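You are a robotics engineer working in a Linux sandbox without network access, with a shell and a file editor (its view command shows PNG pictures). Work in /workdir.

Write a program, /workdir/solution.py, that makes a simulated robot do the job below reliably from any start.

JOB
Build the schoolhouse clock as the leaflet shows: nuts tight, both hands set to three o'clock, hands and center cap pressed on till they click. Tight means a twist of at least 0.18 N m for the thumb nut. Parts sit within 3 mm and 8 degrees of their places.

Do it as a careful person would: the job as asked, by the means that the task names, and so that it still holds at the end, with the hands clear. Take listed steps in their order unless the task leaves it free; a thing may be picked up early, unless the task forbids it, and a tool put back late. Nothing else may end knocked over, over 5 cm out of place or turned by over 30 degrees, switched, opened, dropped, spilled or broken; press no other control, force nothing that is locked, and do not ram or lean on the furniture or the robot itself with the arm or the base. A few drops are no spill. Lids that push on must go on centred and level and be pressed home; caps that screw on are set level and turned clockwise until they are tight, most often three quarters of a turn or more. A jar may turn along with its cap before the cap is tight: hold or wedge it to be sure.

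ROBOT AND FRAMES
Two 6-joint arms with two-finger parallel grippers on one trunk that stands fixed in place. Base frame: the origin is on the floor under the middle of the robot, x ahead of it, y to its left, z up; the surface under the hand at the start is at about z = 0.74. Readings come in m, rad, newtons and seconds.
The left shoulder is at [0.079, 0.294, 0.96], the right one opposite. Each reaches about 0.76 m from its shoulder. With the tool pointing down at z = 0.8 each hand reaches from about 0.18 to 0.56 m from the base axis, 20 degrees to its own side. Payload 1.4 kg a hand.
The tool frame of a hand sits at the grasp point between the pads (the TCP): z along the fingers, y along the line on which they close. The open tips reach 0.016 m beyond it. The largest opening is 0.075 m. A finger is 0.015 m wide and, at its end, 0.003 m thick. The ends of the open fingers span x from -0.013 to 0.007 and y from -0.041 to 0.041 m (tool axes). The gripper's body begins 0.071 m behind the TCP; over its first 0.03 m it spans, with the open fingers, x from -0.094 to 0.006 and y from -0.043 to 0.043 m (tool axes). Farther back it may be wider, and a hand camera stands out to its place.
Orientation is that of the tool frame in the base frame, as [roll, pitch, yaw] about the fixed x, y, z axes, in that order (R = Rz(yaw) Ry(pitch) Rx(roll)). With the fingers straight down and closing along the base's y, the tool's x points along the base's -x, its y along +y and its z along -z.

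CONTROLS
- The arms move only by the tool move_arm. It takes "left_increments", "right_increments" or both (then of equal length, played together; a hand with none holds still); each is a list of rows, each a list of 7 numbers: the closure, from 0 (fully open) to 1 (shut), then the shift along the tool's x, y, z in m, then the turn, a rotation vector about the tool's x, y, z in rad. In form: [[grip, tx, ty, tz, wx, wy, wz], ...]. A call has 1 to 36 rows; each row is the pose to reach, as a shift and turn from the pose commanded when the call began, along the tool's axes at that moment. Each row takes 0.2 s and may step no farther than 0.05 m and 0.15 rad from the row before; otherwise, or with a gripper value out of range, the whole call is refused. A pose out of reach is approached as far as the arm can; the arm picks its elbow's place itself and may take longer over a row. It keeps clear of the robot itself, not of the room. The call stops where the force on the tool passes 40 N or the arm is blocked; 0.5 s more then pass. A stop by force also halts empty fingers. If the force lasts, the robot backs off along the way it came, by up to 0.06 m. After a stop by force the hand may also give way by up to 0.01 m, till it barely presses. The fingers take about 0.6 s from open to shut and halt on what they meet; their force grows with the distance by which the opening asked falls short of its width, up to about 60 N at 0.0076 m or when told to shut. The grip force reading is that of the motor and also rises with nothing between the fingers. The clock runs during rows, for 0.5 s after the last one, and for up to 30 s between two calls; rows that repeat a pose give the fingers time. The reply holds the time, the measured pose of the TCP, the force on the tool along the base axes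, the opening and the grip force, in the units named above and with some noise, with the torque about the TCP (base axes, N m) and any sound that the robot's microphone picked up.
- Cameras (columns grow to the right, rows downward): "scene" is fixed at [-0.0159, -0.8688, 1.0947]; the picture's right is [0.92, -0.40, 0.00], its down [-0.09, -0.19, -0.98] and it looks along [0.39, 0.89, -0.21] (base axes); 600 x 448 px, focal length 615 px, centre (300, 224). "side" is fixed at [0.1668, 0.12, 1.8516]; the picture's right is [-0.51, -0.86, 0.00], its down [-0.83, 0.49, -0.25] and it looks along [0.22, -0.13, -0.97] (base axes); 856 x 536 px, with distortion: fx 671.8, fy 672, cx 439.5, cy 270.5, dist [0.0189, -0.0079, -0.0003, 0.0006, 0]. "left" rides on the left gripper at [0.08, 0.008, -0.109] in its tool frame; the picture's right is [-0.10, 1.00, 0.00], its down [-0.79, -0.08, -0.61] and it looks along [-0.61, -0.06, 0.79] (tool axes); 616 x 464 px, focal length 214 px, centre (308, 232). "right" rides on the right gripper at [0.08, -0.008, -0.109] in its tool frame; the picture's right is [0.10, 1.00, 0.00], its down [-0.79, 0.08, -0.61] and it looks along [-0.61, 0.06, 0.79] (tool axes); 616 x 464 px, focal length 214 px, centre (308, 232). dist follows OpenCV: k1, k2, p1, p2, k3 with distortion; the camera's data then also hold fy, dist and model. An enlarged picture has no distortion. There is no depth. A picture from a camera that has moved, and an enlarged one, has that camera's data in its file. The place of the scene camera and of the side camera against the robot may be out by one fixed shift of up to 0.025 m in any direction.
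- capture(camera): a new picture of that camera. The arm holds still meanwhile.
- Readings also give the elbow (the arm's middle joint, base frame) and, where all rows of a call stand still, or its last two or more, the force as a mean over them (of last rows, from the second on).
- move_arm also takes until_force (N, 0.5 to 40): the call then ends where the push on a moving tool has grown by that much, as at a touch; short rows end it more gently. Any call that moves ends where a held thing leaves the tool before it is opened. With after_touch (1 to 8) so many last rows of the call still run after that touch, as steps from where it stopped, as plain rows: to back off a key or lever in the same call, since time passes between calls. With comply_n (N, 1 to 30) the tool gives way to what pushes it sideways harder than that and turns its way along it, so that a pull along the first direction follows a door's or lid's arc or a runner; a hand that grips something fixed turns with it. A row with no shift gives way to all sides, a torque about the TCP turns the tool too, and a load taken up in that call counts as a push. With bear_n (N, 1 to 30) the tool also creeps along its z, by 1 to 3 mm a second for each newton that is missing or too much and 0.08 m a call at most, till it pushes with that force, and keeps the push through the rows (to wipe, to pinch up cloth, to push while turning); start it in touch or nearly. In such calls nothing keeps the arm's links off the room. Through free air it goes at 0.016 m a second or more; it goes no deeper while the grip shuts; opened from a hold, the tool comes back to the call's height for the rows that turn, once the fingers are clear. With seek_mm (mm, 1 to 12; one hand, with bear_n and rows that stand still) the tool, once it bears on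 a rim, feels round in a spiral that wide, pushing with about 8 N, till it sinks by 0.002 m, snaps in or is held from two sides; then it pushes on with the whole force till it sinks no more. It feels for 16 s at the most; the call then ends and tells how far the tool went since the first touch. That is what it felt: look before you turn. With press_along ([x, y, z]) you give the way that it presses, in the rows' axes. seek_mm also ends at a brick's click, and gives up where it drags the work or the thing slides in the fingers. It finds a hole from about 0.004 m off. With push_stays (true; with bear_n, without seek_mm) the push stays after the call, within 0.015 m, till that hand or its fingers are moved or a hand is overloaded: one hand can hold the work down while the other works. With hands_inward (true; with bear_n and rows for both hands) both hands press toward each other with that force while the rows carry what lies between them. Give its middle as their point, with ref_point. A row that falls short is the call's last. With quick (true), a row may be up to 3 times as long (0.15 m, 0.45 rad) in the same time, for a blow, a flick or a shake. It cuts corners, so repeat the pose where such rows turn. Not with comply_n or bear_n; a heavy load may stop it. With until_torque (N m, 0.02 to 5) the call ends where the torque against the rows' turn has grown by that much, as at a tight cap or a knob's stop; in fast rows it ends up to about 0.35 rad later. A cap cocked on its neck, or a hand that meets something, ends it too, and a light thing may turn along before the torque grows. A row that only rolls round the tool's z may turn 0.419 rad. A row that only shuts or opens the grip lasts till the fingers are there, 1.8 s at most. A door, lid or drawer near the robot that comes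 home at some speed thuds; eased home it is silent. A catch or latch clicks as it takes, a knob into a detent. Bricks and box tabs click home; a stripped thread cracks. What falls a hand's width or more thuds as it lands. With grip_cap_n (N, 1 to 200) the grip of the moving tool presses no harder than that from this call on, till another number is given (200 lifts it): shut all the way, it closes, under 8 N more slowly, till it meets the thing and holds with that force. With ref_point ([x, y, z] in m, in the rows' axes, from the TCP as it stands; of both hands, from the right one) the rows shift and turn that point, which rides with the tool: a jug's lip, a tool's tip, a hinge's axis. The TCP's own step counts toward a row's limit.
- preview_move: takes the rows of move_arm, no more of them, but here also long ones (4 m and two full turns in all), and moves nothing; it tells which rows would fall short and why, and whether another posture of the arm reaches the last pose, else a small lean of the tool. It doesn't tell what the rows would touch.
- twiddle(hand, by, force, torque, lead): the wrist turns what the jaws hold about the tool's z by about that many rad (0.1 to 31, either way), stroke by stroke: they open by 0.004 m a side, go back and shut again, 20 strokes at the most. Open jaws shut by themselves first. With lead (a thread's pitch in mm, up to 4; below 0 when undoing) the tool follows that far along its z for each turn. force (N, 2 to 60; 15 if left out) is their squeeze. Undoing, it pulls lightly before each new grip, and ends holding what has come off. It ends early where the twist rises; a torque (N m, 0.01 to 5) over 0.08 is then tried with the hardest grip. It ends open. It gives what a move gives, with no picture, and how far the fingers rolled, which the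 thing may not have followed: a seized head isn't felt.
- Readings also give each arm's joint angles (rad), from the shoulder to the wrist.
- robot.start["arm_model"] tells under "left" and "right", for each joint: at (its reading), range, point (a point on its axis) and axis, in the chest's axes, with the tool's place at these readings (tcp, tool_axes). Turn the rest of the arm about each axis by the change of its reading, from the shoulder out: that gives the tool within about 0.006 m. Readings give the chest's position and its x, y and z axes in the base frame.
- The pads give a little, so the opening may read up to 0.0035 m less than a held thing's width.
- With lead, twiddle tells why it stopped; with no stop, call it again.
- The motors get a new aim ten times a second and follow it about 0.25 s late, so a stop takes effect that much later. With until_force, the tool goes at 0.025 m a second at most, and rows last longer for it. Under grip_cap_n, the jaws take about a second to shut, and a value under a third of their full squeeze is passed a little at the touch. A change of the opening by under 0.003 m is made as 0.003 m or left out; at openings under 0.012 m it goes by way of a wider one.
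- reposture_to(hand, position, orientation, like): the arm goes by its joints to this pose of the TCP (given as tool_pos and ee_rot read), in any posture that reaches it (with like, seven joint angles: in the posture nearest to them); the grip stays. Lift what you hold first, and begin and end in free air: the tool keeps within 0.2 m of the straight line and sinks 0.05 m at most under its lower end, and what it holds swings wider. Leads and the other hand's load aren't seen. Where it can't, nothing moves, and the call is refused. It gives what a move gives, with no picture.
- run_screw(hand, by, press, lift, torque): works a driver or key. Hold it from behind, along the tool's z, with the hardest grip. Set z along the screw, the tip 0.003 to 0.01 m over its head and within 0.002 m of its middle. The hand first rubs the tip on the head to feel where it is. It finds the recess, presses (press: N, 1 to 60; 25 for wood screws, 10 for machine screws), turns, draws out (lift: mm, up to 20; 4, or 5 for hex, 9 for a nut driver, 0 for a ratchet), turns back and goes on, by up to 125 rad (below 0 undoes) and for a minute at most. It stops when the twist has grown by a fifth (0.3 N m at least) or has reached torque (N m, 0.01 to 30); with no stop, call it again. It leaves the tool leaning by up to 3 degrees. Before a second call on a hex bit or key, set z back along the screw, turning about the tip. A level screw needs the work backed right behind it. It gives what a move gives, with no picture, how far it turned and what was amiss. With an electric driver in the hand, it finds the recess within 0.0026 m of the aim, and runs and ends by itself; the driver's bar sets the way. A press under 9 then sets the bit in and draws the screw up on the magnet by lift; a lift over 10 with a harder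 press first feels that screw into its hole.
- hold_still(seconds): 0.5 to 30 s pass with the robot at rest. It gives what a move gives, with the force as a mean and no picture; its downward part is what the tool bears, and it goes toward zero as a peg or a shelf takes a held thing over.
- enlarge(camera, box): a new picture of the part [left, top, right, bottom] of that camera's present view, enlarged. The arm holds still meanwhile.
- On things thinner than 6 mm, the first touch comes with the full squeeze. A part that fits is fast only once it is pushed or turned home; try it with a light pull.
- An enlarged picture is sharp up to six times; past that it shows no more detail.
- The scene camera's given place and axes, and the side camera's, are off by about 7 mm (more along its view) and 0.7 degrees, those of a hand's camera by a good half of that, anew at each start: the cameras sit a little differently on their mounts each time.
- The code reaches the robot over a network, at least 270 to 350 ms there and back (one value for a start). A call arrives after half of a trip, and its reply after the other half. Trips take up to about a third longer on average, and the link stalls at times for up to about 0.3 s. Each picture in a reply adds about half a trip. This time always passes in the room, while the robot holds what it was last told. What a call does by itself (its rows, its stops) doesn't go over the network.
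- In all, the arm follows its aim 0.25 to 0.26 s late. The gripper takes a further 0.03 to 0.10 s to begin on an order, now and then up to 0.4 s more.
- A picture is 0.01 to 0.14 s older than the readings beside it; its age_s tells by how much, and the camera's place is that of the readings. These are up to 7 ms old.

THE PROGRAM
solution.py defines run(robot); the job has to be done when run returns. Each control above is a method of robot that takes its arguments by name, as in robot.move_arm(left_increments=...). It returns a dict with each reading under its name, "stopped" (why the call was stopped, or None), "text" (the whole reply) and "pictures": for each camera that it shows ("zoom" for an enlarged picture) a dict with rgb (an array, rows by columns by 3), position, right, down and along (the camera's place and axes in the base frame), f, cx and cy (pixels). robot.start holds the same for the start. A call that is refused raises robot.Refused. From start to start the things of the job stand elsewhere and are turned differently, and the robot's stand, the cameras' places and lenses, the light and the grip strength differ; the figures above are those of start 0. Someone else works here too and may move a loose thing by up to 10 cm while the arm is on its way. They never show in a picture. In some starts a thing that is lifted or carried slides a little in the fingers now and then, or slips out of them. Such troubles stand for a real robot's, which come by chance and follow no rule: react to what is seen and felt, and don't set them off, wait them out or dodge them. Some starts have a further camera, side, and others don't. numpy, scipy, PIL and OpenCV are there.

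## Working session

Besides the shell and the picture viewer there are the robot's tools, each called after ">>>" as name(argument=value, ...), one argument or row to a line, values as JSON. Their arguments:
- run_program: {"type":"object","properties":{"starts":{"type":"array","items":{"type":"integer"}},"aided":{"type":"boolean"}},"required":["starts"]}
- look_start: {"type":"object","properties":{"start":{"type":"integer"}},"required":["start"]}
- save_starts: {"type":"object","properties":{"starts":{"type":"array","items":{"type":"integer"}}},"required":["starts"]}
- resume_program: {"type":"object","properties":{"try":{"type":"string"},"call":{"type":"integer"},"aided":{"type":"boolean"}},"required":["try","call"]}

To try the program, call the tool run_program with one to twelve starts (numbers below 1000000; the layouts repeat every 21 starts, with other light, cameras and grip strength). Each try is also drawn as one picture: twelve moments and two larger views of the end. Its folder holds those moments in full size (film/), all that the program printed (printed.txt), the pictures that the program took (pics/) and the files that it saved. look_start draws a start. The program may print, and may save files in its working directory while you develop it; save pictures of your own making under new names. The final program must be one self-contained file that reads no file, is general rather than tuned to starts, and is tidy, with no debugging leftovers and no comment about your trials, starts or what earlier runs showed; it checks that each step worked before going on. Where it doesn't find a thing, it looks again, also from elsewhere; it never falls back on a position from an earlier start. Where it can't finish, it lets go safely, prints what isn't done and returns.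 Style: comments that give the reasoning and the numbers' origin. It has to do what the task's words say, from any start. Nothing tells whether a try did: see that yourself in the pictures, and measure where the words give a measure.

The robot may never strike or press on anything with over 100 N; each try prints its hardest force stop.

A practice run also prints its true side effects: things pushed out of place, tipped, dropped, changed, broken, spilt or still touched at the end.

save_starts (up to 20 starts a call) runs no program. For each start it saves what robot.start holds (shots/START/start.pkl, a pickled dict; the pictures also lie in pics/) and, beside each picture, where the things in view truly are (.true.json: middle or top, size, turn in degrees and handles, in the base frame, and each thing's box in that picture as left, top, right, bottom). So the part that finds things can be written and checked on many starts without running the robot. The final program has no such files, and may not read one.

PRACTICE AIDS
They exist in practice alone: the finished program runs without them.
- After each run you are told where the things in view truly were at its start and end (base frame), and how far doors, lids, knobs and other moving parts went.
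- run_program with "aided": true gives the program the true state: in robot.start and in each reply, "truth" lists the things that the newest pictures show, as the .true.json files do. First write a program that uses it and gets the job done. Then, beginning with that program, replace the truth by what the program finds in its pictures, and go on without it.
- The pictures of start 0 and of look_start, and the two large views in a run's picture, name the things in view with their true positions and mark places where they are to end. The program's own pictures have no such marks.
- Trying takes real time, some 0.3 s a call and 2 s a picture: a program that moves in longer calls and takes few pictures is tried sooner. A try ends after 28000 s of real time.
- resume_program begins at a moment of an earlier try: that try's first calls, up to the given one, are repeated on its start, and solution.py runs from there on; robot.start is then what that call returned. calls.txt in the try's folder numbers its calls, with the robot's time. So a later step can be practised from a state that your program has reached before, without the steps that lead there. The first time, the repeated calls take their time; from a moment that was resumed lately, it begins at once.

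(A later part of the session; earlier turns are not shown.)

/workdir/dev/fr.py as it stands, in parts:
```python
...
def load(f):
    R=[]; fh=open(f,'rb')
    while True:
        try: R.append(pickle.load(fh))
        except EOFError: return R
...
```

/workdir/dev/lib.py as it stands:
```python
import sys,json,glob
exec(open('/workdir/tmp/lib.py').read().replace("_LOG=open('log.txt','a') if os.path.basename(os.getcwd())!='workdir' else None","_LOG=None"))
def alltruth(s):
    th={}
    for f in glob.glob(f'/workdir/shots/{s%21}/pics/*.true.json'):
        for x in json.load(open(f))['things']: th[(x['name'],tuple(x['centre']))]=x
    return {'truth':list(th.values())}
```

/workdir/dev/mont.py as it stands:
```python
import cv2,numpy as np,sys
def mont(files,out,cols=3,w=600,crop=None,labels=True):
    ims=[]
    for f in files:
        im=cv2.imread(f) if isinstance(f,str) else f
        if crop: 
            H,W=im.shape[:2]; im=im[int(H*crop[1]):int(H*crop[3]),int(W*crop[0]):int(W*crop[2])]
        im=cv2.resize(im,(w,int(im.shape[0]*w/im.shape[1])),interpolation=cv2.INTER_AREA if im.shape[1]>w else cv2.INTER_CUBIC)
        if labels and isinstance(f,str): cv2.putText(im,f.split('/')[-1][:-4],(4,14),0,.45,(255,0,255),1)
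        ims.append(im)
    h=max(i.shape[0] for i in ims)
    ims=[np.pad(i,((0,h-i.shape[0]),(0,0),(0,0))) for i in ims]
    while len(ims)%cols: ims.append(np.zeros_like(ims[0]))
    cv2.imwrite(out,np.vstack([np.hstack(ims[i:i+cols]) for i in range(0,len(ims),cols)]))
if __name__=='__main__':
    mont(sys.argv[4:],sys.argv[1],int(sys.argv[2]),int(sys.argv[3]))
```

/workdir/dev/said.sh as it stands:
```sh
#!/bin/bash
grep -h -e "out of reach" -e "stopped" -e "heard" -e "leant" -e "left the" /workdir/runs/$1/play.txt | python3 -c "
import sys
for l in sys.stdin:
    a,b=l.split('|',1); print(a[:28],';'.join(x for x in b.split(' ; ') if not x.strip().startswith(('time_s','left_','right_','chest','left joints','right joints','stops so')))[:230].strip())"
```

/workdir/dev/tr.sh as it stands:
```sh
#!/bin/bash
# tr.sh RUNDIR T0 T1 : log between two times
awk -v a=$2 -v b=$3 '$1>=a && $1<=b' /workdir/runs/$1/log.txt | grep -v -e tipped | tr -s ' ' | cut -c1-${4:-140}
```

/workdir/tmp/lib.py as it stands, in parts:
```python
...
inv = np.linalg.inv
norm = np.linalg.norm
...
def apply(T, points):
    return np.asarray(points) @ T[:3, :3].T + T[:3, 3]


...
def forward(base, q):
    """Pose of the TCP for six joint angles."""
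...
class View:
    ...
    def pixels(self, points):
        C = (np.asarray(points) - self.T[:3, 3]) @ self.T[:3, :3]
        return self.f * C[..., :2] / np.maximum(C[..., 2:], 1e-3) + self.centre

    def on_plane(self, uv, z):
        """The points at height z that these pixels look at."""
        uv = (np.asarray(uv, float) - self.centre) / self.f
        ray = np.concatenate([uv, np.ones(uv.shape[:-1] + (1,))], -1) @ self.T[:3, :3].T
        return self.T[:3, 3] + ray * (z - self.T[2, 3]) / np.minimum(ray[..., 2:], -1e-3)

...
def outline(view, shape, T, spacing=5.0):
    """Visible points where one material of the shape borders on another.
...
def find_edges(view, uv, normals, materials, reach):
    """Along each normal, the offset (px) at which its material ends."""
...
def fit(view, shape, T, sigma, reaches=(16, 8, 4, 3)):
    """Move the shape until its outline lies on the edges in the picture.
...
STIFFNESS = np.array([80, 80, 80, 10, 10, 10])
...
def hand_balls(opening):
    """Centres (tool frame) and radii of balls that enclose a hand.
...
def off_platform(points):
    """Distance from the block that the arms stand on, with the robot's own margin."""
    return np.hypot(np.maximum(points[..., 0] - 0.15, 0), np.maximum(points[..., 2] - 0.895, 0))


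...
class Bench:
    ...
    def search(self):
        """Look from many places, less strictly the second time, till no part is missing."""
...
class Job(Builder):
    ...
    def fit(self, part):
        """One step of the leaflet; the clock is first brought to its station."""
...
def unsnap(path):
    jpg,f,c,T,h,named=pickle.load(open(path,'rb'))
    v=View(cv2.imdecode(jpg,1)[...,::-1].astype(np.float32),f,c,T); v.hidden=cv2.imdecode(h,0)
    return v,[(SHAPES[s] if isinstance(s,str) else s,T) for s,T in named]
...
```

```bash
cd /workdir && cat > /tmp/a.py <<'E'
exec(open('/workdir/dev/lib.py').read())
import glob
D={'yellow':[],'white':[]}
for f in sorted(glob.glob('/workdir/runs/036_start2[1235]/s*clock.pk')+glob.glob('/workdir/runs/03[03]_start12/s*clock.pk')):
    v,((shape,T),)=unsnap(f)
    if shape[0][1]!='red' or np.hypot(*T[:2,2])>0.012: continue
    sh=[(p,m if m not in D else 'unseen') for p,m in shape]
    P,nn,m=outline(v,sh,T)
    if not ((P[:,1]<-.072).sum()>20 and (P[:,1]>.065).sum()>20 and (P[:,0]>.072).sum()>20 and (P[:,0]<-.072).sum()>20): continue
    T,share=fit(v,sh,T,(.005,.005,.003,.01,.01,.1),(8,4,3))
    if share<0.9: continue
    P,nn,m=outline(v,shape,T); uv=v.pixels(apply(T,P)); off,found=find_edges(v,uv,nn,m,10)
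    v.T=inv(T)@v.T
    E=v.on_plane(uv+off[:,None]*nn,0.0282); r=norm(E[:,:2],axis=1)
    ray=E-v.T[:3,3]; slope=(ray[:,:2]*E[:,:2]).sum(1)/r/-ray[:,2]
    for k in D: D[k]+=list(zip(slope[found&(m==k)],r[found&(m==k)]*1e3))
for k in D:
    a=np.array(D[k]); print(k,len(a))
    for lo in np.arange(-1.2,1.2,.2):
        s=(a[:,0]>lo)&(a[:,0]<lo+.2)
        if s.sum()>20: print('  %.1f %d'%(lo+.1,s.sum()),np.percentile(a[s,1],(15,50,85)))
E
python3 /tmp/a.py
```

```text
yellow 5830
  -0.5 75 [63.61 64.48 65.69]
  -0.3 32 [63.8  64.77 65.68]
  -0.1 1512 [63.47 64.61 65.33]
  0.1 1225 [63.47 64.26 65.46]
  0.3 853 [63.54 64.22 65.39]
  0.5 1153 [63.59 64.39 65.34]
  0.7 567 [63.56 64.27 65.39]
  0.9 373 [63.98 64.93 65.48]
white 5910
  -0.5 79 [61.35 62.17 63.25]
  -0.3 30 [61.37 62.45 63.11]
  -0.1 1557 [61.05 62.18 62.91]
  0.1 1113 [61.1  61.83 63.03]
  0.3 817 [61.14 61.79 62.91]
  0.5 1086 [61.21 62.06 62.88]
  0.7 734 [61.46 62.25 63.1 ]
  0.9 345 [61.86 62.72 63.78]
  1.1 31 [61.46 63.5  64.36]
```

```bash
cd /workdir && sed -i 's/for k in D: D\[k\]+=.*/for k in D: D[k]+=list(np.c_[E[:,:2]*1e3,ray[:,:2]\/-ray[:,2:]][found\&(m==k)])/; /^for k in D:$/,$d' /tmp/a.py && cat >> /tmp/a.py <<'E'
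for k in D:
    a=np.array(D[k])
    f=lambda p: (norm((a[:,:2]-p[4]*a[:,2:]-p[:2])/p[2:4],axis=1)-1)*63
    r=least_squares(f,[0,0,63,63,0],loss='soft_l1',f_scale=.1); print(k,r.x,np.percentile(r.fun,(5,25,50,75,95)))
E
python3 /tmp/a.py
```

```text
yellow [ 0.06 -0.23 63.34 65.46  0.22] [-0.17 -0.08 -0.    0.08  0.2 ]
white [ 0.06 -0.2  60.95 62.98  0.48] [-0.27 -0.12 -0.    0.11  0.4 ]
```

```bash
cd /workdir
python3 dev/mont.py tmp/m.png 2 600 runs/036_start21/film/08_495s.png runs/036_start21/film/11_893s.png; for s in 22 24 25 27; do echo == $s; dev/said.sh 036_start$s | grep -v snap; done; dev/tr.sh 036_start21 395 432; dev/tr.sh 036_start22 420 515 | grep -v -e 'close in' -e locate
```

```text
== 22
 446.3 play right n=8 {}  stopped in row 5 (left hand): the force on the tool passed its limit at 40 N (the readings are from after the stop); the commanded pose is now the measured one
 500.0 play left n=36 {}  the left forearm leant on something, up to 17 N;stopped in row 13 (left hand): the arm was blocked; the commanded pose is now the measured one
 506.0 play left n=14 {}  the left forearm leant on something, up to 11 N;stopped in row 4 (left hand): the arm was blocked; the commanded pose is now the measured one
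 511.0 play left n=13 {}  the left forearm leant on something, up to 15 N;stopped in row 6 (left hand): the arm was blocked; the commanded pose is now the measured one
 517.5 play left n=11 {}  the left forearm leant on something, up to 6 N
== 24
== 25
== 27
 396.3 at [-0.18 -0.05] 39.2 0.0023 push 0 [-0.3, 1.5, -0.2] 
 396.3 load dial 0.758 48.9 change [-0.02 -0.03 0. 0.05 -0.08 0.01] in tool [ 1.35 0.07 22.29]
 399.8 at [-0.93 -0.24] 25.4 0.000419 push 2 [0.3, 0.0, -0.4] 
 399.8 CAUGHT dial 1 [-0.93 -0.24] in tool [0.92 0.26]
 401.3 at [-1.11 -0.01] 24.8 0.00243 push 2 [1.7, -2.3, 3.5] 
 405.7 clock 0.76 [351.3 39.63 742.42 -0.25 -0.46 -87.82]
 405.7 ===== 4 calls 256 cpu 11.6
 405.7 NUT 1.53 18.3
 405.7 PLAN nut pick 1.32e-06 seat 0 direct 1.32e-06 staged inf
 405.7 PICK nut left 5.5 0
 405.7 go left 3 2 [378.18 252.51 792.35 13.85 179.47 0. ]
 410.5 locate nut 0.714 [378.26 252.93 742.15 0. 0.03 37.01] moved [ 0.08 0.42 -0.21]
 413.0 locate nut 0.737 [378.51 252.51 742.81 0.01 0.12 37.15] moved [ 0.25 -0.42 0.67]
 415.4 close in [-0.82 -0.17 -0.99]
 416.7 grip nut 24.9
 418.1 load nut 0.792 24.9 change [ 0.67 -0.74 -0.17 0. 0. -2.39] in tool [-1.8 -0.03 18.17]
 418.1 go left 1 3.04 [ 220. 300. 1000. 0. 180. 0.]
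 422.4 go right 1 2 [394.72 24.58 808.74 -5.12 162.39 72.71]
 426.8 clock 0.869 [348.29 42.89 740.9 -0.17 0.21 -87.81]
 428.6 clock 0.866 [348.73 43.43 741.67 -0.07 0.11 -87.85]
 431.8 HOLD [ 3.93 -6.35 -0.24 0.93 0.43 0.74] [-0.1, -0.7, 16.8]
 431.8 go left 1 2 [ 288.45 97.1 809.99 95.66 -152.3 -0.12]
 425.3 clock 0.767 [ 390.92 -79.21 743.67 -0.23 -0.73 -124.97]
 427.2 clock 0.754 [ 390.98 -79.47 744. -0.2 -0.72 -124.95]
 430.8 HOLD [ 2.15 8.75 -1.22 -1.56 0.19 0.11] [-1.1, -0.2, 17.3]
 430.8 go right 3 2 [ 461.36 -128.54 813.58 161.65 -77.76 0.9 ]
 438.1 clock 0.858 [ 389.89 -75.14 740.75 -0.17 0.34 -124.44]
 438.1 load nut 0.708 24.4 change [-0.14 -0.08 0.26 -0.01 0.01 -1.38] in tool [-1.59 0.05 18.64]
 442.9 at [ 0.86 -0.25] 40.3 0 push 0 [-0.3, -0.7, -0.7] 
 442.9 clock 0.837 [ 389.81 -75.03 741.57 -0.16 0.63 -124.45]
 442.9 load nut 0.635 24.4 change [-0.07 -0.08 0.13 0. 0. -1.29] in tool [-1.49 0.01 18.51]
 446.3 TROUBLE the right arm was stopped or fell short
 454.9 go right 1 2 [ 220. -300. 1000. 0. 180. 0.]
 461.4 go left 1 37.1 [ 220. 300. 1000. 0. 180. 0.]
 467.3 PUT nut [ 342. -306. 740. 0. 0. 0.]
 467.3 go right 1 5 [ 340.79 -306.73 783.52 46.53 -173.64 0.03]
 473.5 load nut 0.821 24.4 change [-0.84 -0.38 -0.42 -0. 0.01 0.74] in tool [-0.57 0.08 18.94]
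 481.2 NUT 0.538 42.6
 481.2 PLAN nut pick 0.000376 seat 0 direct 0.000376 staged inf
 481.2 PICK nut right 0 0
 481.2 go left 1 2 [ 220. 300. 1000. 0. 180. 0.]
 483.2 go right 1 2 [ 339.56 -305.84 790.66 7.15 -179.86 -0. ]
 485.1 unseen cap
 491.1 grip nut 24.2
 492.5 load nut 0.828 24.2 change [ 0.63 0.03 -0.27 0. 0.01 1.48] in tool [-2.33 0.09 18.51]
 492.5 go right 1 2 [ 220. -300. 1000. 0. 180. 0.]
 496.6 go left 3 1.64 [367.61 -16.11 808.2 122.84 51.37 19.02]
 500.0 TROUBLE the left arm was stopped or fell short
 503.4 go left 1 2 [ 220. 300. 1000. 0. 180. 0.]
 506.0 TROUBLE the left arm was stopped or fell short
 508.1 go left 1 2 [ 220. 300. 1000. 0. 180. 0.]
 511.0 TROUBLE the left arm was stopped or fell short
 513.4 go left 1 2 [ 220. 300. 1000. 0. 180. 0.]
```

View /workdir/tmp/m.png

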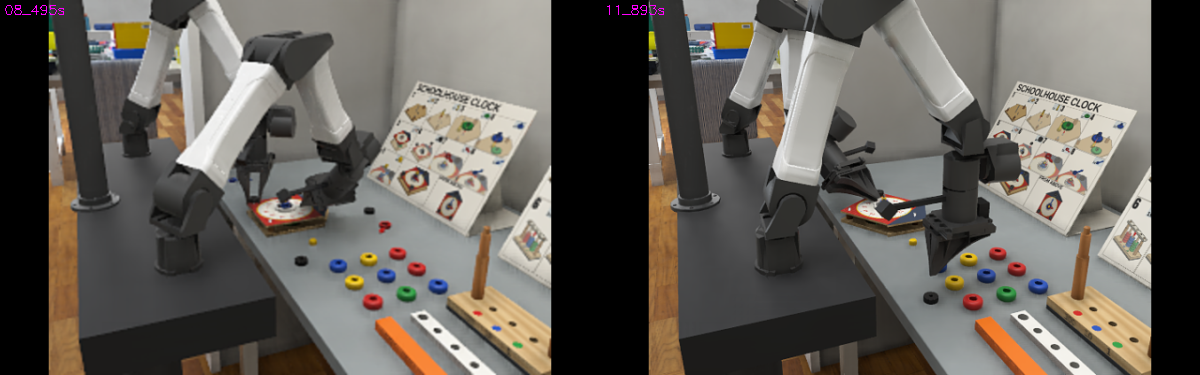

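```bash
cd /workdir && awk '($1>=429 && $1<=462) || ($1>=496 && $1<=522)' runs/036_start22/play.txt | python3 -c "
import sys,re
for l in sys.stdin:
    g=lambda k: re.search(k+r': (\[[^\]]*\]|[0-9.]+)',l).group(1)
    print(l[:23],'L',g('left_tool_pos'),g('left_ft_force'),g('left_joint angles'),'R',g('right_tool_pos'),g('right_ft_force'))
" | tr -d ','; awk '$1==500.0' runs/036_start22/play.txt | cut -c1-1200; grep -n -A12 "^[0-9]* 44[0-9]" runs/036_start22/calls.txt | head -8; ls runs/036_start22/pics | wc -l
```

```text
 430.8 play left n=10 { L [0.3733 -0.0086 0.7738] [-1.1 -0.2 17.3] [0.618 0.637 0.0 2.356 -0.668 1.405 1.356] R [0.2339 -0.2927 0.9969] [0.1 0.7 -1.0]
 438.1 play right n=32  L [0.3733 -0.0086 0.7737] [-1.0 0.5 16.8] [0.618 0.637 0.0 2.356 -0.668 1.405 1.356] R [0.4716 -0.1119 0.8198] [0.4 0.8 1.4]
 441.2 play right n=3 { L [0.3733 -0.0086 0.7737] [-0.8 0.8 16.8] [0.618 0.637 0.0 2.356 -0.668 1.405 1.356] R [0.4686 -0.1096 0.8096] [-0.6 0.5 0.3]
 442.9 play right n=4 { L [0.3733 -0.0087 0.7737] [-0.2 0.7 16.5] [0.618 0.637 0.0 2.356 -0.668 1.405 1.356] R [0.4674 -0.1099 0.7999] [-0.3 -0.7 -0.7]
 446.3 play right n=8 { L [0.3799 -0.0168 0.7862] [0.8 -1.0 0.6] [0.618 0.635 0.0 2.354 -0.726 1.386 1.374] R [0.4687 -0.1104 0.7948] [-3.2 -2.0 -1.2]
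 447.4 play right n=1 { L [0.3769 -0.0133 0.7809] [-0.1 -0.1 0.1] [0.616 0.635 0.0 2.354 -0.698 1.389 1.365] R [0.4691 -0.1105 0.7949] [-1.6 -1.4 -1.3]
 449.4 play right n=6 { L [0.3771 -0.0132 0.7809] [-0.3 -0.6 1.0] [0.616 0.635 0.0 2.354 -0.698 1.391 1.365] R [0.4667 -0.1138 0.8476] [-3.7 -2.1 -1.8]
 453.7 play left n=11 { L [0.4117 -0.0418 0.8835] [-2.8 1.0 -0.3] [0.607 0.527 0.0 2.356 -0.965 1.344 1.433] R [0.4664 -0.114 0.8476] [0.4 0.7 1.0]
 454.9 play left n=1 {} L [0.4116 -0.0419 0.8841] [0.9 0.0 -0.6] [0.607 0.527 0.0 2.356 -0.967 1.344 1.435] R [0.4664 -0.114 0.8476] [0.0 0.1 -0.1]
 461.4 play right n=28  L [0.4119 -0.042 0.8846] [0.0 -0.2 -0.4] [0.607 0.527 0.0 2.356 -0.967 1.344 1.435] R [0.236 -0.2937 0.9999] [1.5 0.4 1.0]
 496.6 play right n=11  L [0.2252 0.3156 0.9571] [1.8 0.8 0.3] [-0.414 -0.389 0.0 2.244 1.175 1.155 -0.382] R [0.2316 -0.2953 0.9963] [0.2 -0.2 -0.9]
 500.0 play left n=36 { L [0.2447 0.3105 0.9145] [-0.4 0.2 1.1] [-0.663 -0.267 0.0 2.461 0.946 0.723 -0.731] R [0.2319 -0.2954 0.9962] [0.4 0.3 0.1]
 501.1 play right n=1 { L [0.2448 0.3106 0.9145] [0.2 -0.8 0.3] [-0.663 -0.267 0.0 2.461 0.946 0.723 -0.731] R [0.23 -0.2959 0.9942] [1.6 1.0 0.9]
 502.1 play left n=1 {} L [0.2448 0.3106 0.9145] [-0.3 0.1 0.3] [-0.663 -0.267 0.0 2.461 0.946 0.723 -0.731] R [0.2298 -0.2957 0.9941] [-0.6 -0.3 0.8]
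 503.4 play left n=1 {} L [0.2453 0.3117 0.9142] [0.2 0.4 1.1] [-0.667 -0.267 0.0 2.461 0.942 0.723 -0.733] R [0.2298 -0.2957 0.9941] [-0.5 0.7 -0.2]
 506.0 play left n=14 { L [0.2427 0.3095 0.9152] [0.6 -0.6 -0.5] [-0.649 -0.267 0.0 2.45 0.96 0.744 -0.71] R [0.2299 -0.2958 0.9942] [-0.6 0.4 -0.1]
 507.0 play right n=1 { L [0.2427 0.3095 0.9152] [0.0 -0.3 0.4] [-0.649 -0.267 0.0 2.45 0.96 0.744 -0.71] R [0.2293 -0.2965 0.9932] [1.6 0.1 0.2]
 508.1 play left n=1 {} L [0.2427 0.3095 0.9152] [-0.6 0.3 0.7] [-0.649 -0.267 0.0 2.45 0.96 0.744 -0.71] R [0.2293 -0.2965 0.9932] [1.7 0.1 0.5]
 511.0 play left n=13 { L [0.2164 0.2966 0.9284] [-0.6 1.6 1.0] [-0.567 -0.271 0.0 2.377 1.147 0.881 -0.588] R [0.2294 -0.2963 0.9931] [-0.5 -0.5 -0.3]
 512.1 play right n=1 { L [0.2163 0.2964 0.9283] [0.0 -0.2 0.5] [-0.567 -0.271 0.0 2.377 1.147 0.881 -0.588] R [0.2293 -0.2966 0.9929] [0.6 0.0 0.6]
 513.4 play left n=1 {} L [0.2163 0.2964 0.9283] [0.3 0.2 0.4] [-0.567 -0.271 0.0 2.377 1.147 0.881 -0.588] R [0.2292 -0.2966 0.9929] [2.0 0.7 1.1]
 517.5 play left n=11 { L [0.222 0.3023 0.9985] [-1.4 1.0 -0.8] [-0.026 -0.23 0.0 1.958 1.435 1.553 -0.014] R [0.2291 -0.2967 0.9928] [0.9 0.3 1.4]
 521.7 play right n=11  L [0.2221 0.3022 0.9987] [-1.2 0.9 -1.9] [-0.026 -0.23 0.0 1.958 1.435 1.553 -0.014] R [0.3558 -0.2979 0.7827] [0.9 0.3 0.9]
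 500.0 play left n=36 {} | time_s: 500.0 ; left_tool_pos: [0.2447, 0.3105, 0.9145] ; left_ee_rot: [-2.442, 0.527, -3.014] ; left_ft_force: [-0.4, 0.2, 1.1] ; left_wrist_torque: [0.01, 0.04, -0.02] ; left_gripper_width: 0.0 ; left_grip_force: 40.1 ; left_joint angles: [-0.663, -0.267, 0.0, 2.461, 0.946, 0.723, -0.731] ; left_elbow: [0.0209, 0.269, 1.2151] ; right_tool_pos: [0.2319, -0.2954, 0.9962] ; right_ee_rot: [3.138, 0.028, 3.135] ; right_ft_force: [0.4, 0.3, 0.1] ; right_wrist_torque: [0.04, -0.01, 0.03] ; right_gripper_width: 0.0242 ; right_grip_force: 51.7 ; right_joint angles: [0.017, -0.239, 0.0, 1.965, 1.386, 1.569, 0.024] ; right_elbow: [0.0181, -0.3011, 1.217] ; left joints allow a turn about the tool's z of: [1.396, -0.175] ; the left forearm leant on something, up to 17 N ; chest position: [0.0002, -0.0, 0.9601] ; chest axes: [[1.0, 0.0, 0.0], [0.0, 1.0, 0.0], [0.0, 0.0, 1.0]] ; stops so far: 2, the hardest at 40 N ; stopped in row 13 (left hand): the arm was blocked; the commanded pose is now the measured one
263:263 441.2 s move_arm
264:264 442.9 s move_arm
265:265 443.3 s enlarge
266:266 443.8 s enlarge
267:267 444.4 s enlarge
268:268 446.3 s move_arm
269:269 447.4 s move_arm
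270:270 449.4 s move_arm
524
```

```bash
cd /workdir && cat > /tmp/a.py <<'E'
exec(open('/workdir/dev/lib.py').read())
def cmds(run):
    out=[]
    with open('/workdir/runs/%s/cmd.pk'%run,'rb') as f:
        while True:
            try: out.append(pickle.load(f))
            except EOFError: return out
c,r=hand_balls(0); base=np.array([.06,.3,.96])
for t,side,who,q,qr,*_ in cmds('036_start21'):
    if t in (820.9,):
        for k,a in enumerate(q):
            P=apply(forward(base,a),c); d=off_platform(P)-r; b=d.argmin(); print(k+1,a,'d %.0f'%(d[b]*1e3),c[b]*1e3,P[b]*1e3)
E
python3 /tmp/a.py; echo; dev/tr.sh 036_start24 285 315 | grep -v 'close in'; echo;  dev/tr.sh 036_start25 555 590;  echo; dev/tr.sh 036_start27 318 370 | grep -v 'close in'
```

```text
1 [-0.32  0.44  2.56 -0.58 -0.57  0.91] d 44 [  88.    8. -115.] [219.34 131.21 859.64]
2 [-0.32  0.47  2.57 -0.61 -0.58  0.91] d 38 [  88.    8. -115.] [213.29 131.8  853.58]
3 [-0.32  0.49  2.57 -0.64 -0.58  0.91] d 39 [  88.    8. -115.] [214.33 131.46 848.83]
4 [-0.32  0.51  2.56 -0.66 -0.58  0.91] d 42 [  88.    8. -115.] [217.3  130.48 845.34]
5 [-0.32  0.53  2.58 -0.64 -0.55  0.9 ] d 32 [  88.    8. -115.] [208.13 134.33 837.9 ]
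6 [-0.32  0.55  2.59 -0.58 -0.51  0.88] d 23 [  88.    8. -115.] [198.63 138.6  830.41]
7 [-0.32  0.58  2.6  -0.52 -0.46  0.86] d 11 [  88.    8. -115.] [186.31 144.47 822.41]
8 [-0.32  0.6   2.62 -0.46 -0.41  0.85] d -0 [  88.    8. -115.] [175.34 149.94 816.73]
9 [-0.32  0.59  2.61 -0.47 -0.41  0.85] d 5 [  88.    8. -115.] [180.34 147.67 818.61]

 288.6 clock 0.945 [382.37 96.12 741.71 -0.23 -0.04 70.58]
 290.6 clock 0.944 [382.84 96.94 742.08 -0.21 0.16 70.68]
 290.6 PICK dial left 3.4 0
 290.6 go left 3 -7.57 [ 552.61 342.21 792. 135.31 -118.71 0. ]
 302.0 locate dial 0.809 [557.32 351.82 740.74 0.58 0.43 -96.03] moved [4.71 9.61 0.74]
 304.9 locate dial 0.757 [557.78 351.02 741.44 0.69 0.48 -96.14] moved [ 0.45 -0.8 0.7 ]
 310.5 grip dial 47.6
 312.0 load dial 0.759 47.5 change [-0.2 -0.35 1.29 -0.01 0.2 0.02] in tool [-0.01 0.28 20.92]
 312.0 go left 3 -16.6 [ 382.67 97.33 838. -132.09 -122.11 0.4 ]
 312.0 TROUBLE there is no clear way

 557.4 clock 0.889 [406.58 122.18 739.8 0.48 -0.55 125.68]
 559.0 close in [0.68 0.89 1.59]
 560.2 grip nut 24.8
 562.0 twist 10 24 0.4 lag 56.5 [-0.1, -0.9, -0.2] 
 568.9 clock 0.902 [407.33 122.09 739.7 0.83 -0.79 123.92]
 568.9 FITTED nut 0.413 [ 1.06 0.77 -0.47 -0. 0. -3.43]
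 568.9 go left 1 2 [ 220. 300. 1000. 0. 180. 0.]
 575.5 ===== 5 calls 345 cpu 13.8
 575.5 NUT 1.44 33.3
 575.5 PLAN nut pick 0.00507 seat 0 direct 0.00507 staged inf
 575.5 PICK nut left 5.24 0
 575.5 go right 0 -inf [ 220. -300. 1000. 0. 180. 0.]
 575.5 TROUBLE there is no clear way
 580.7 go right 0 -inf [ 220. -300. 1000. 0. 180. 0.]
 580.7 TROUBLE there is no clear way
 582.7 go right 0 -inf [ 220. -300. 1000. 0. 180. 0.]
 582.7 TROUBLE there is no clear way
 584.7 go right 0 -inf [ 220. -300. 1000. 0. 180. 0.]
 584.7 TROUBLE there is no clear way
 586.8 go right 0 -inf [ 220. -300. 1000. 0. 180. 0.]
 586.8 TROUBLE there is no clear way
 588.8 go right 0 -inf [ 220. -300. 1000. 0. 180. 0.]

 318.2 at [ 4.31 -0.28] 42.9 0 push 0 [1.0, 0.9, 0.6] 
 319.9 at [4.7 0.65] 31.2 0 push 0 [0.6, 0.8, 0.2] 
 321.6 at [2.14 0.2 ] 27 0 push 0 [0.2, 0.0, -0.3] 
 321.6 clock 0.748 [ 368.15 -65.7 741.69 0.21 0.34 -152.57]
 321.6 load double gear 0.995 13.3 change [-0.1 0.01 0.06 0.08 -0.02 0.24] in tool [ 7.71 0.02 24.85]
 325.2 at [2.22 0.73] 17.5 0 push 2 [0.3, 0.9, -0.5] 
 325.2 CAUGHT double gear 1 [2.22 0.73] in tool [ 2.06 -0.73]
 327.1 at [ 1.44 -0.4 ] 12.9 0 push 0 [1.6, 0.8, 0.2] 
 328.6 at [3.24 1.26] 7.52 0 push 2 [-1.0, 0.3, 1.4] 
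 333.1 clock 0.889 [ 366.06 -68.35 741.05 0.11 0.25 -152.13]
 333.1 FITTED double gear 0.951 [ 0.52 0.05 -0.43 -0.04 -0.03 -0.32]
 333.1 ===== 2 calls 207 cpu 10.3
 333.1 PLAN hour gear pick 0.123 seat 0.00105 direct 0.563 staged inf
 333.1 PICK hour gear right 0.262 0.4
 333.1 go right 3 5.74 [ 583.55 -252.25 811.77 -23.25 155.54 4.71]
 339.0 locate hour gear 0.288 [ 560.81 -275.12 743.43 0.06 -0. 11.12] moved [-25.93 -23.84 3.43]
 339.0 TROUBLE the hour gear is not where it was
 344.2 go right 1 50.1 [ 220. -300. 1000. 0. 180. 0.]
 348.1 go left 1 2 [274.59 153.19 980. 48.29 156.12 -7.3 ]
 351.7 go left 1 70.6 [418.06 80.47 960. 39.76 140.93 -12.3 ]
 354.5 go left 1 2 [ 300. 300. 1000. 0. 162.81 0. ]
 357.9 spot hour gear 0.684 0.944 [ 565.26 -273.95 737.19 0.2 -0.15 11.12]
 357.9 PLAN hour gear pick inf seat 0.00105 direct inf staged inf
 357.9 TROUBLE the hour gear cannot be reached
 361.5 go left 5 -14.4 [ 220. 300. 1000. 0. 180. 0.]
 361.5 TROUBLE there is no clear way
 363.8 go left 5 -14.4 [ 220. 300. 1000. 0. 180. 0.]
 363.8 TROUBLE there is no clear way
 365.9 go left 5 -14.2 [ 220. 300. 1000. 0. 180. 0.]
 365.9 TROUBLE there is no clear way
 368.1 go left 5 -14.3 [ 220. 300. 1000. 0. 180. 0.]
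```

```bash
cd /workdir && cat >> dev/lib.py <<'E'
def cmds(run):
    out=[]
    with open('/workdir/runs/%s/cmd.pk'%run,'rb') as f:
        while True:
            try: out.append(pickle.load(f))
            except EOFError: return out
E
cat > /tmp/a.py <<'E'
exec(open('/workdir/dev/lib.py').read())
for run in ('036_start21','036_start22','036_start23','036_start25'):
  for t,side,who,q,qr,ja,F,M in cmds(run):
    if who[:2]==['follow','hold_down'] and F[2]>12:
        base=np.array([.06,.3 if side=='left' else -.3,.96])
        J=np.array([(forward(base,qr+d)[:3,3]-forward(base,qr)[:3,3])/1e-5 for d in np.eye(6)*1e-5])
        T4=forward(base,q[3]); Tr=forward(base,qr)
        Jt=np.array([(apply(forward(base,qr+d),(0,0,.016))-apply(forward(base,qr),(0,0,.016)))/1e-5 for d in np.eye(6)*1e-5])
        print(t,side[0],'q',qr[3:],'lag',(q[-1]-qr)*1e3,'pred',-Jt@F/STIFFNESS*1e3,'tip moved',(apply(Tr,(0,0,.016))-apply(T4,(0,0,.016)))*1e3,'tcp',(Tr-T4)[:3,3]*1e3)
E
python3 /tmp/a.py | tr -s ' '
```

```text
431.8 r q [ 0.04 0.69 -0.64] lag [ 4.45 95.17 42.81 96.86 -188.56 51.44] pred [ 2.5 89.86 47.79 95.56 -197.1 51.74] tip moved [ 0.41 -3.73 -1.16] tcp [ 0.34 -3.59 -1.02]
682.4 r q [-0.1 0.52 -0.25] lag [ 2.58 103.28 55.19 163.55 -125.9 32.04] pred [ -1.74 101.52 60.97 178.3 -139.88 41.03] tip moved [-1.98 -3.51 -1.16] tcp [-1.87 -3.38 -0.99]
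820.9 l q [-0.65 -0.58 0.9 ] lag [ -2.82 65.9 35.7 180.43 160.65 -49.87] pred [ -0.43 64.37 29.73 161.69 176.59 -53.27] tip moved [-6.14 3.45 -6.09] tcp [-5.93 3.34 -5.85]
875.0 l q [-0.91 -0.41 -1.87] lag [ 0.2 61.99 44.06 347.12 59.15 50.77] pred [ 3.77 68.12 41.65 305.63 58.23 54.67] tip moved [-6.38 0.18 -4.34] tcp [-6.1 0.38 -4.4 ]
430.8 l q [-0.67 -0.17 1.36] lag [ 0.79 95.21 48.58 279.14 82.11 -53.87] pred [ 5.17 90.13 54.14 285.99 103.82 -54.52] tip moved [-8.13 5.85 -7.85] tcp [-7.86 5.63 -7.46]
559.6 l q [-0.71 0.16 1.65] lag [ 250.73 1040.98 -1122.85 -1848.29 209.41 -3106.9 ] pred [ 2.58 85.19 43.07 275. 27.23 -46.03] tip moved [-243.28 -90.61 -57.07] tcp [-240.78 -86.49 -36.71]
833.0 r q [-0.1 0.73 -0.58] lag [ 10.1 101.79 35.23 81.8 -179.88 50.33] pred [ 6.95 76.36 44.25 105.81 -175.43 49.58] tip moved [ 3.12 -6.21 2.45] tcp [ 2.86 -5.91 2.7 ]
1164.1 r q [-0.21 0.72 -0.6 ] lag [ 9.8 96. 30.35 78.36 -177.19 49.51] pred [ 11.3 73.33 42.08 111.07 -177.32 50.17] tip moved [ 1.54 -6.13 1.29] tcp [ 1.37 -5.81 1.58]
1366.4 r q [-0.62 0.51 -0.99] lag [ 8.1 96.3 35.58 182.2 -131.8 54.05] pred [ -3.54 69. 38.64 189.52 -161.71 53.86] tip moved [-5.26 -6.09 -3.21] tcp [-5.16 -5.78 -2.84]
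404.7 r q [ 0.34 0.7 -0.74] lag [ 1.36 104.37 64.9 64.7 -192.38 54.96] pred [ -9.75 102.15 42.96 12.13 -261.32 50.24] tip moved [ 2.94 -2.26 0.95] tcp [ 2.81 -2.03 1.19]
674.6 r q [-0.49 0.33 1.71] lag [ 2.8 96.21 53.77 283.43 -1.55 -56.33] pred [ 3.47 88.83 43.63 236.53 -13.19 -40.58] tip moved [-4.46 -9.74 -8.33] tcp [-4.43 -9.32 -7.94]
947.5 l q [-0.05 -0.71 0.55] lag [ 0.7 79.04 34.34 89.14 184.81 -55.74] pred [ -1.19 65.5 35.46 74.66 163.61 -43.22] tip moved [-2.88 2.4 -5.07] tcp [-2.82 2.18 -4.82]
358.2 r q [-0.5 0.22 1.78] lag [ 3.96 98.99 51.88 294.67 18.31 -61.11] pred [ 2.09 90.04 40.5 232.08 11.38 -38.7 ] tip moved [-2.6 -9.52 -6.71] tcp [-2.61 -9.17 -6.41]
```

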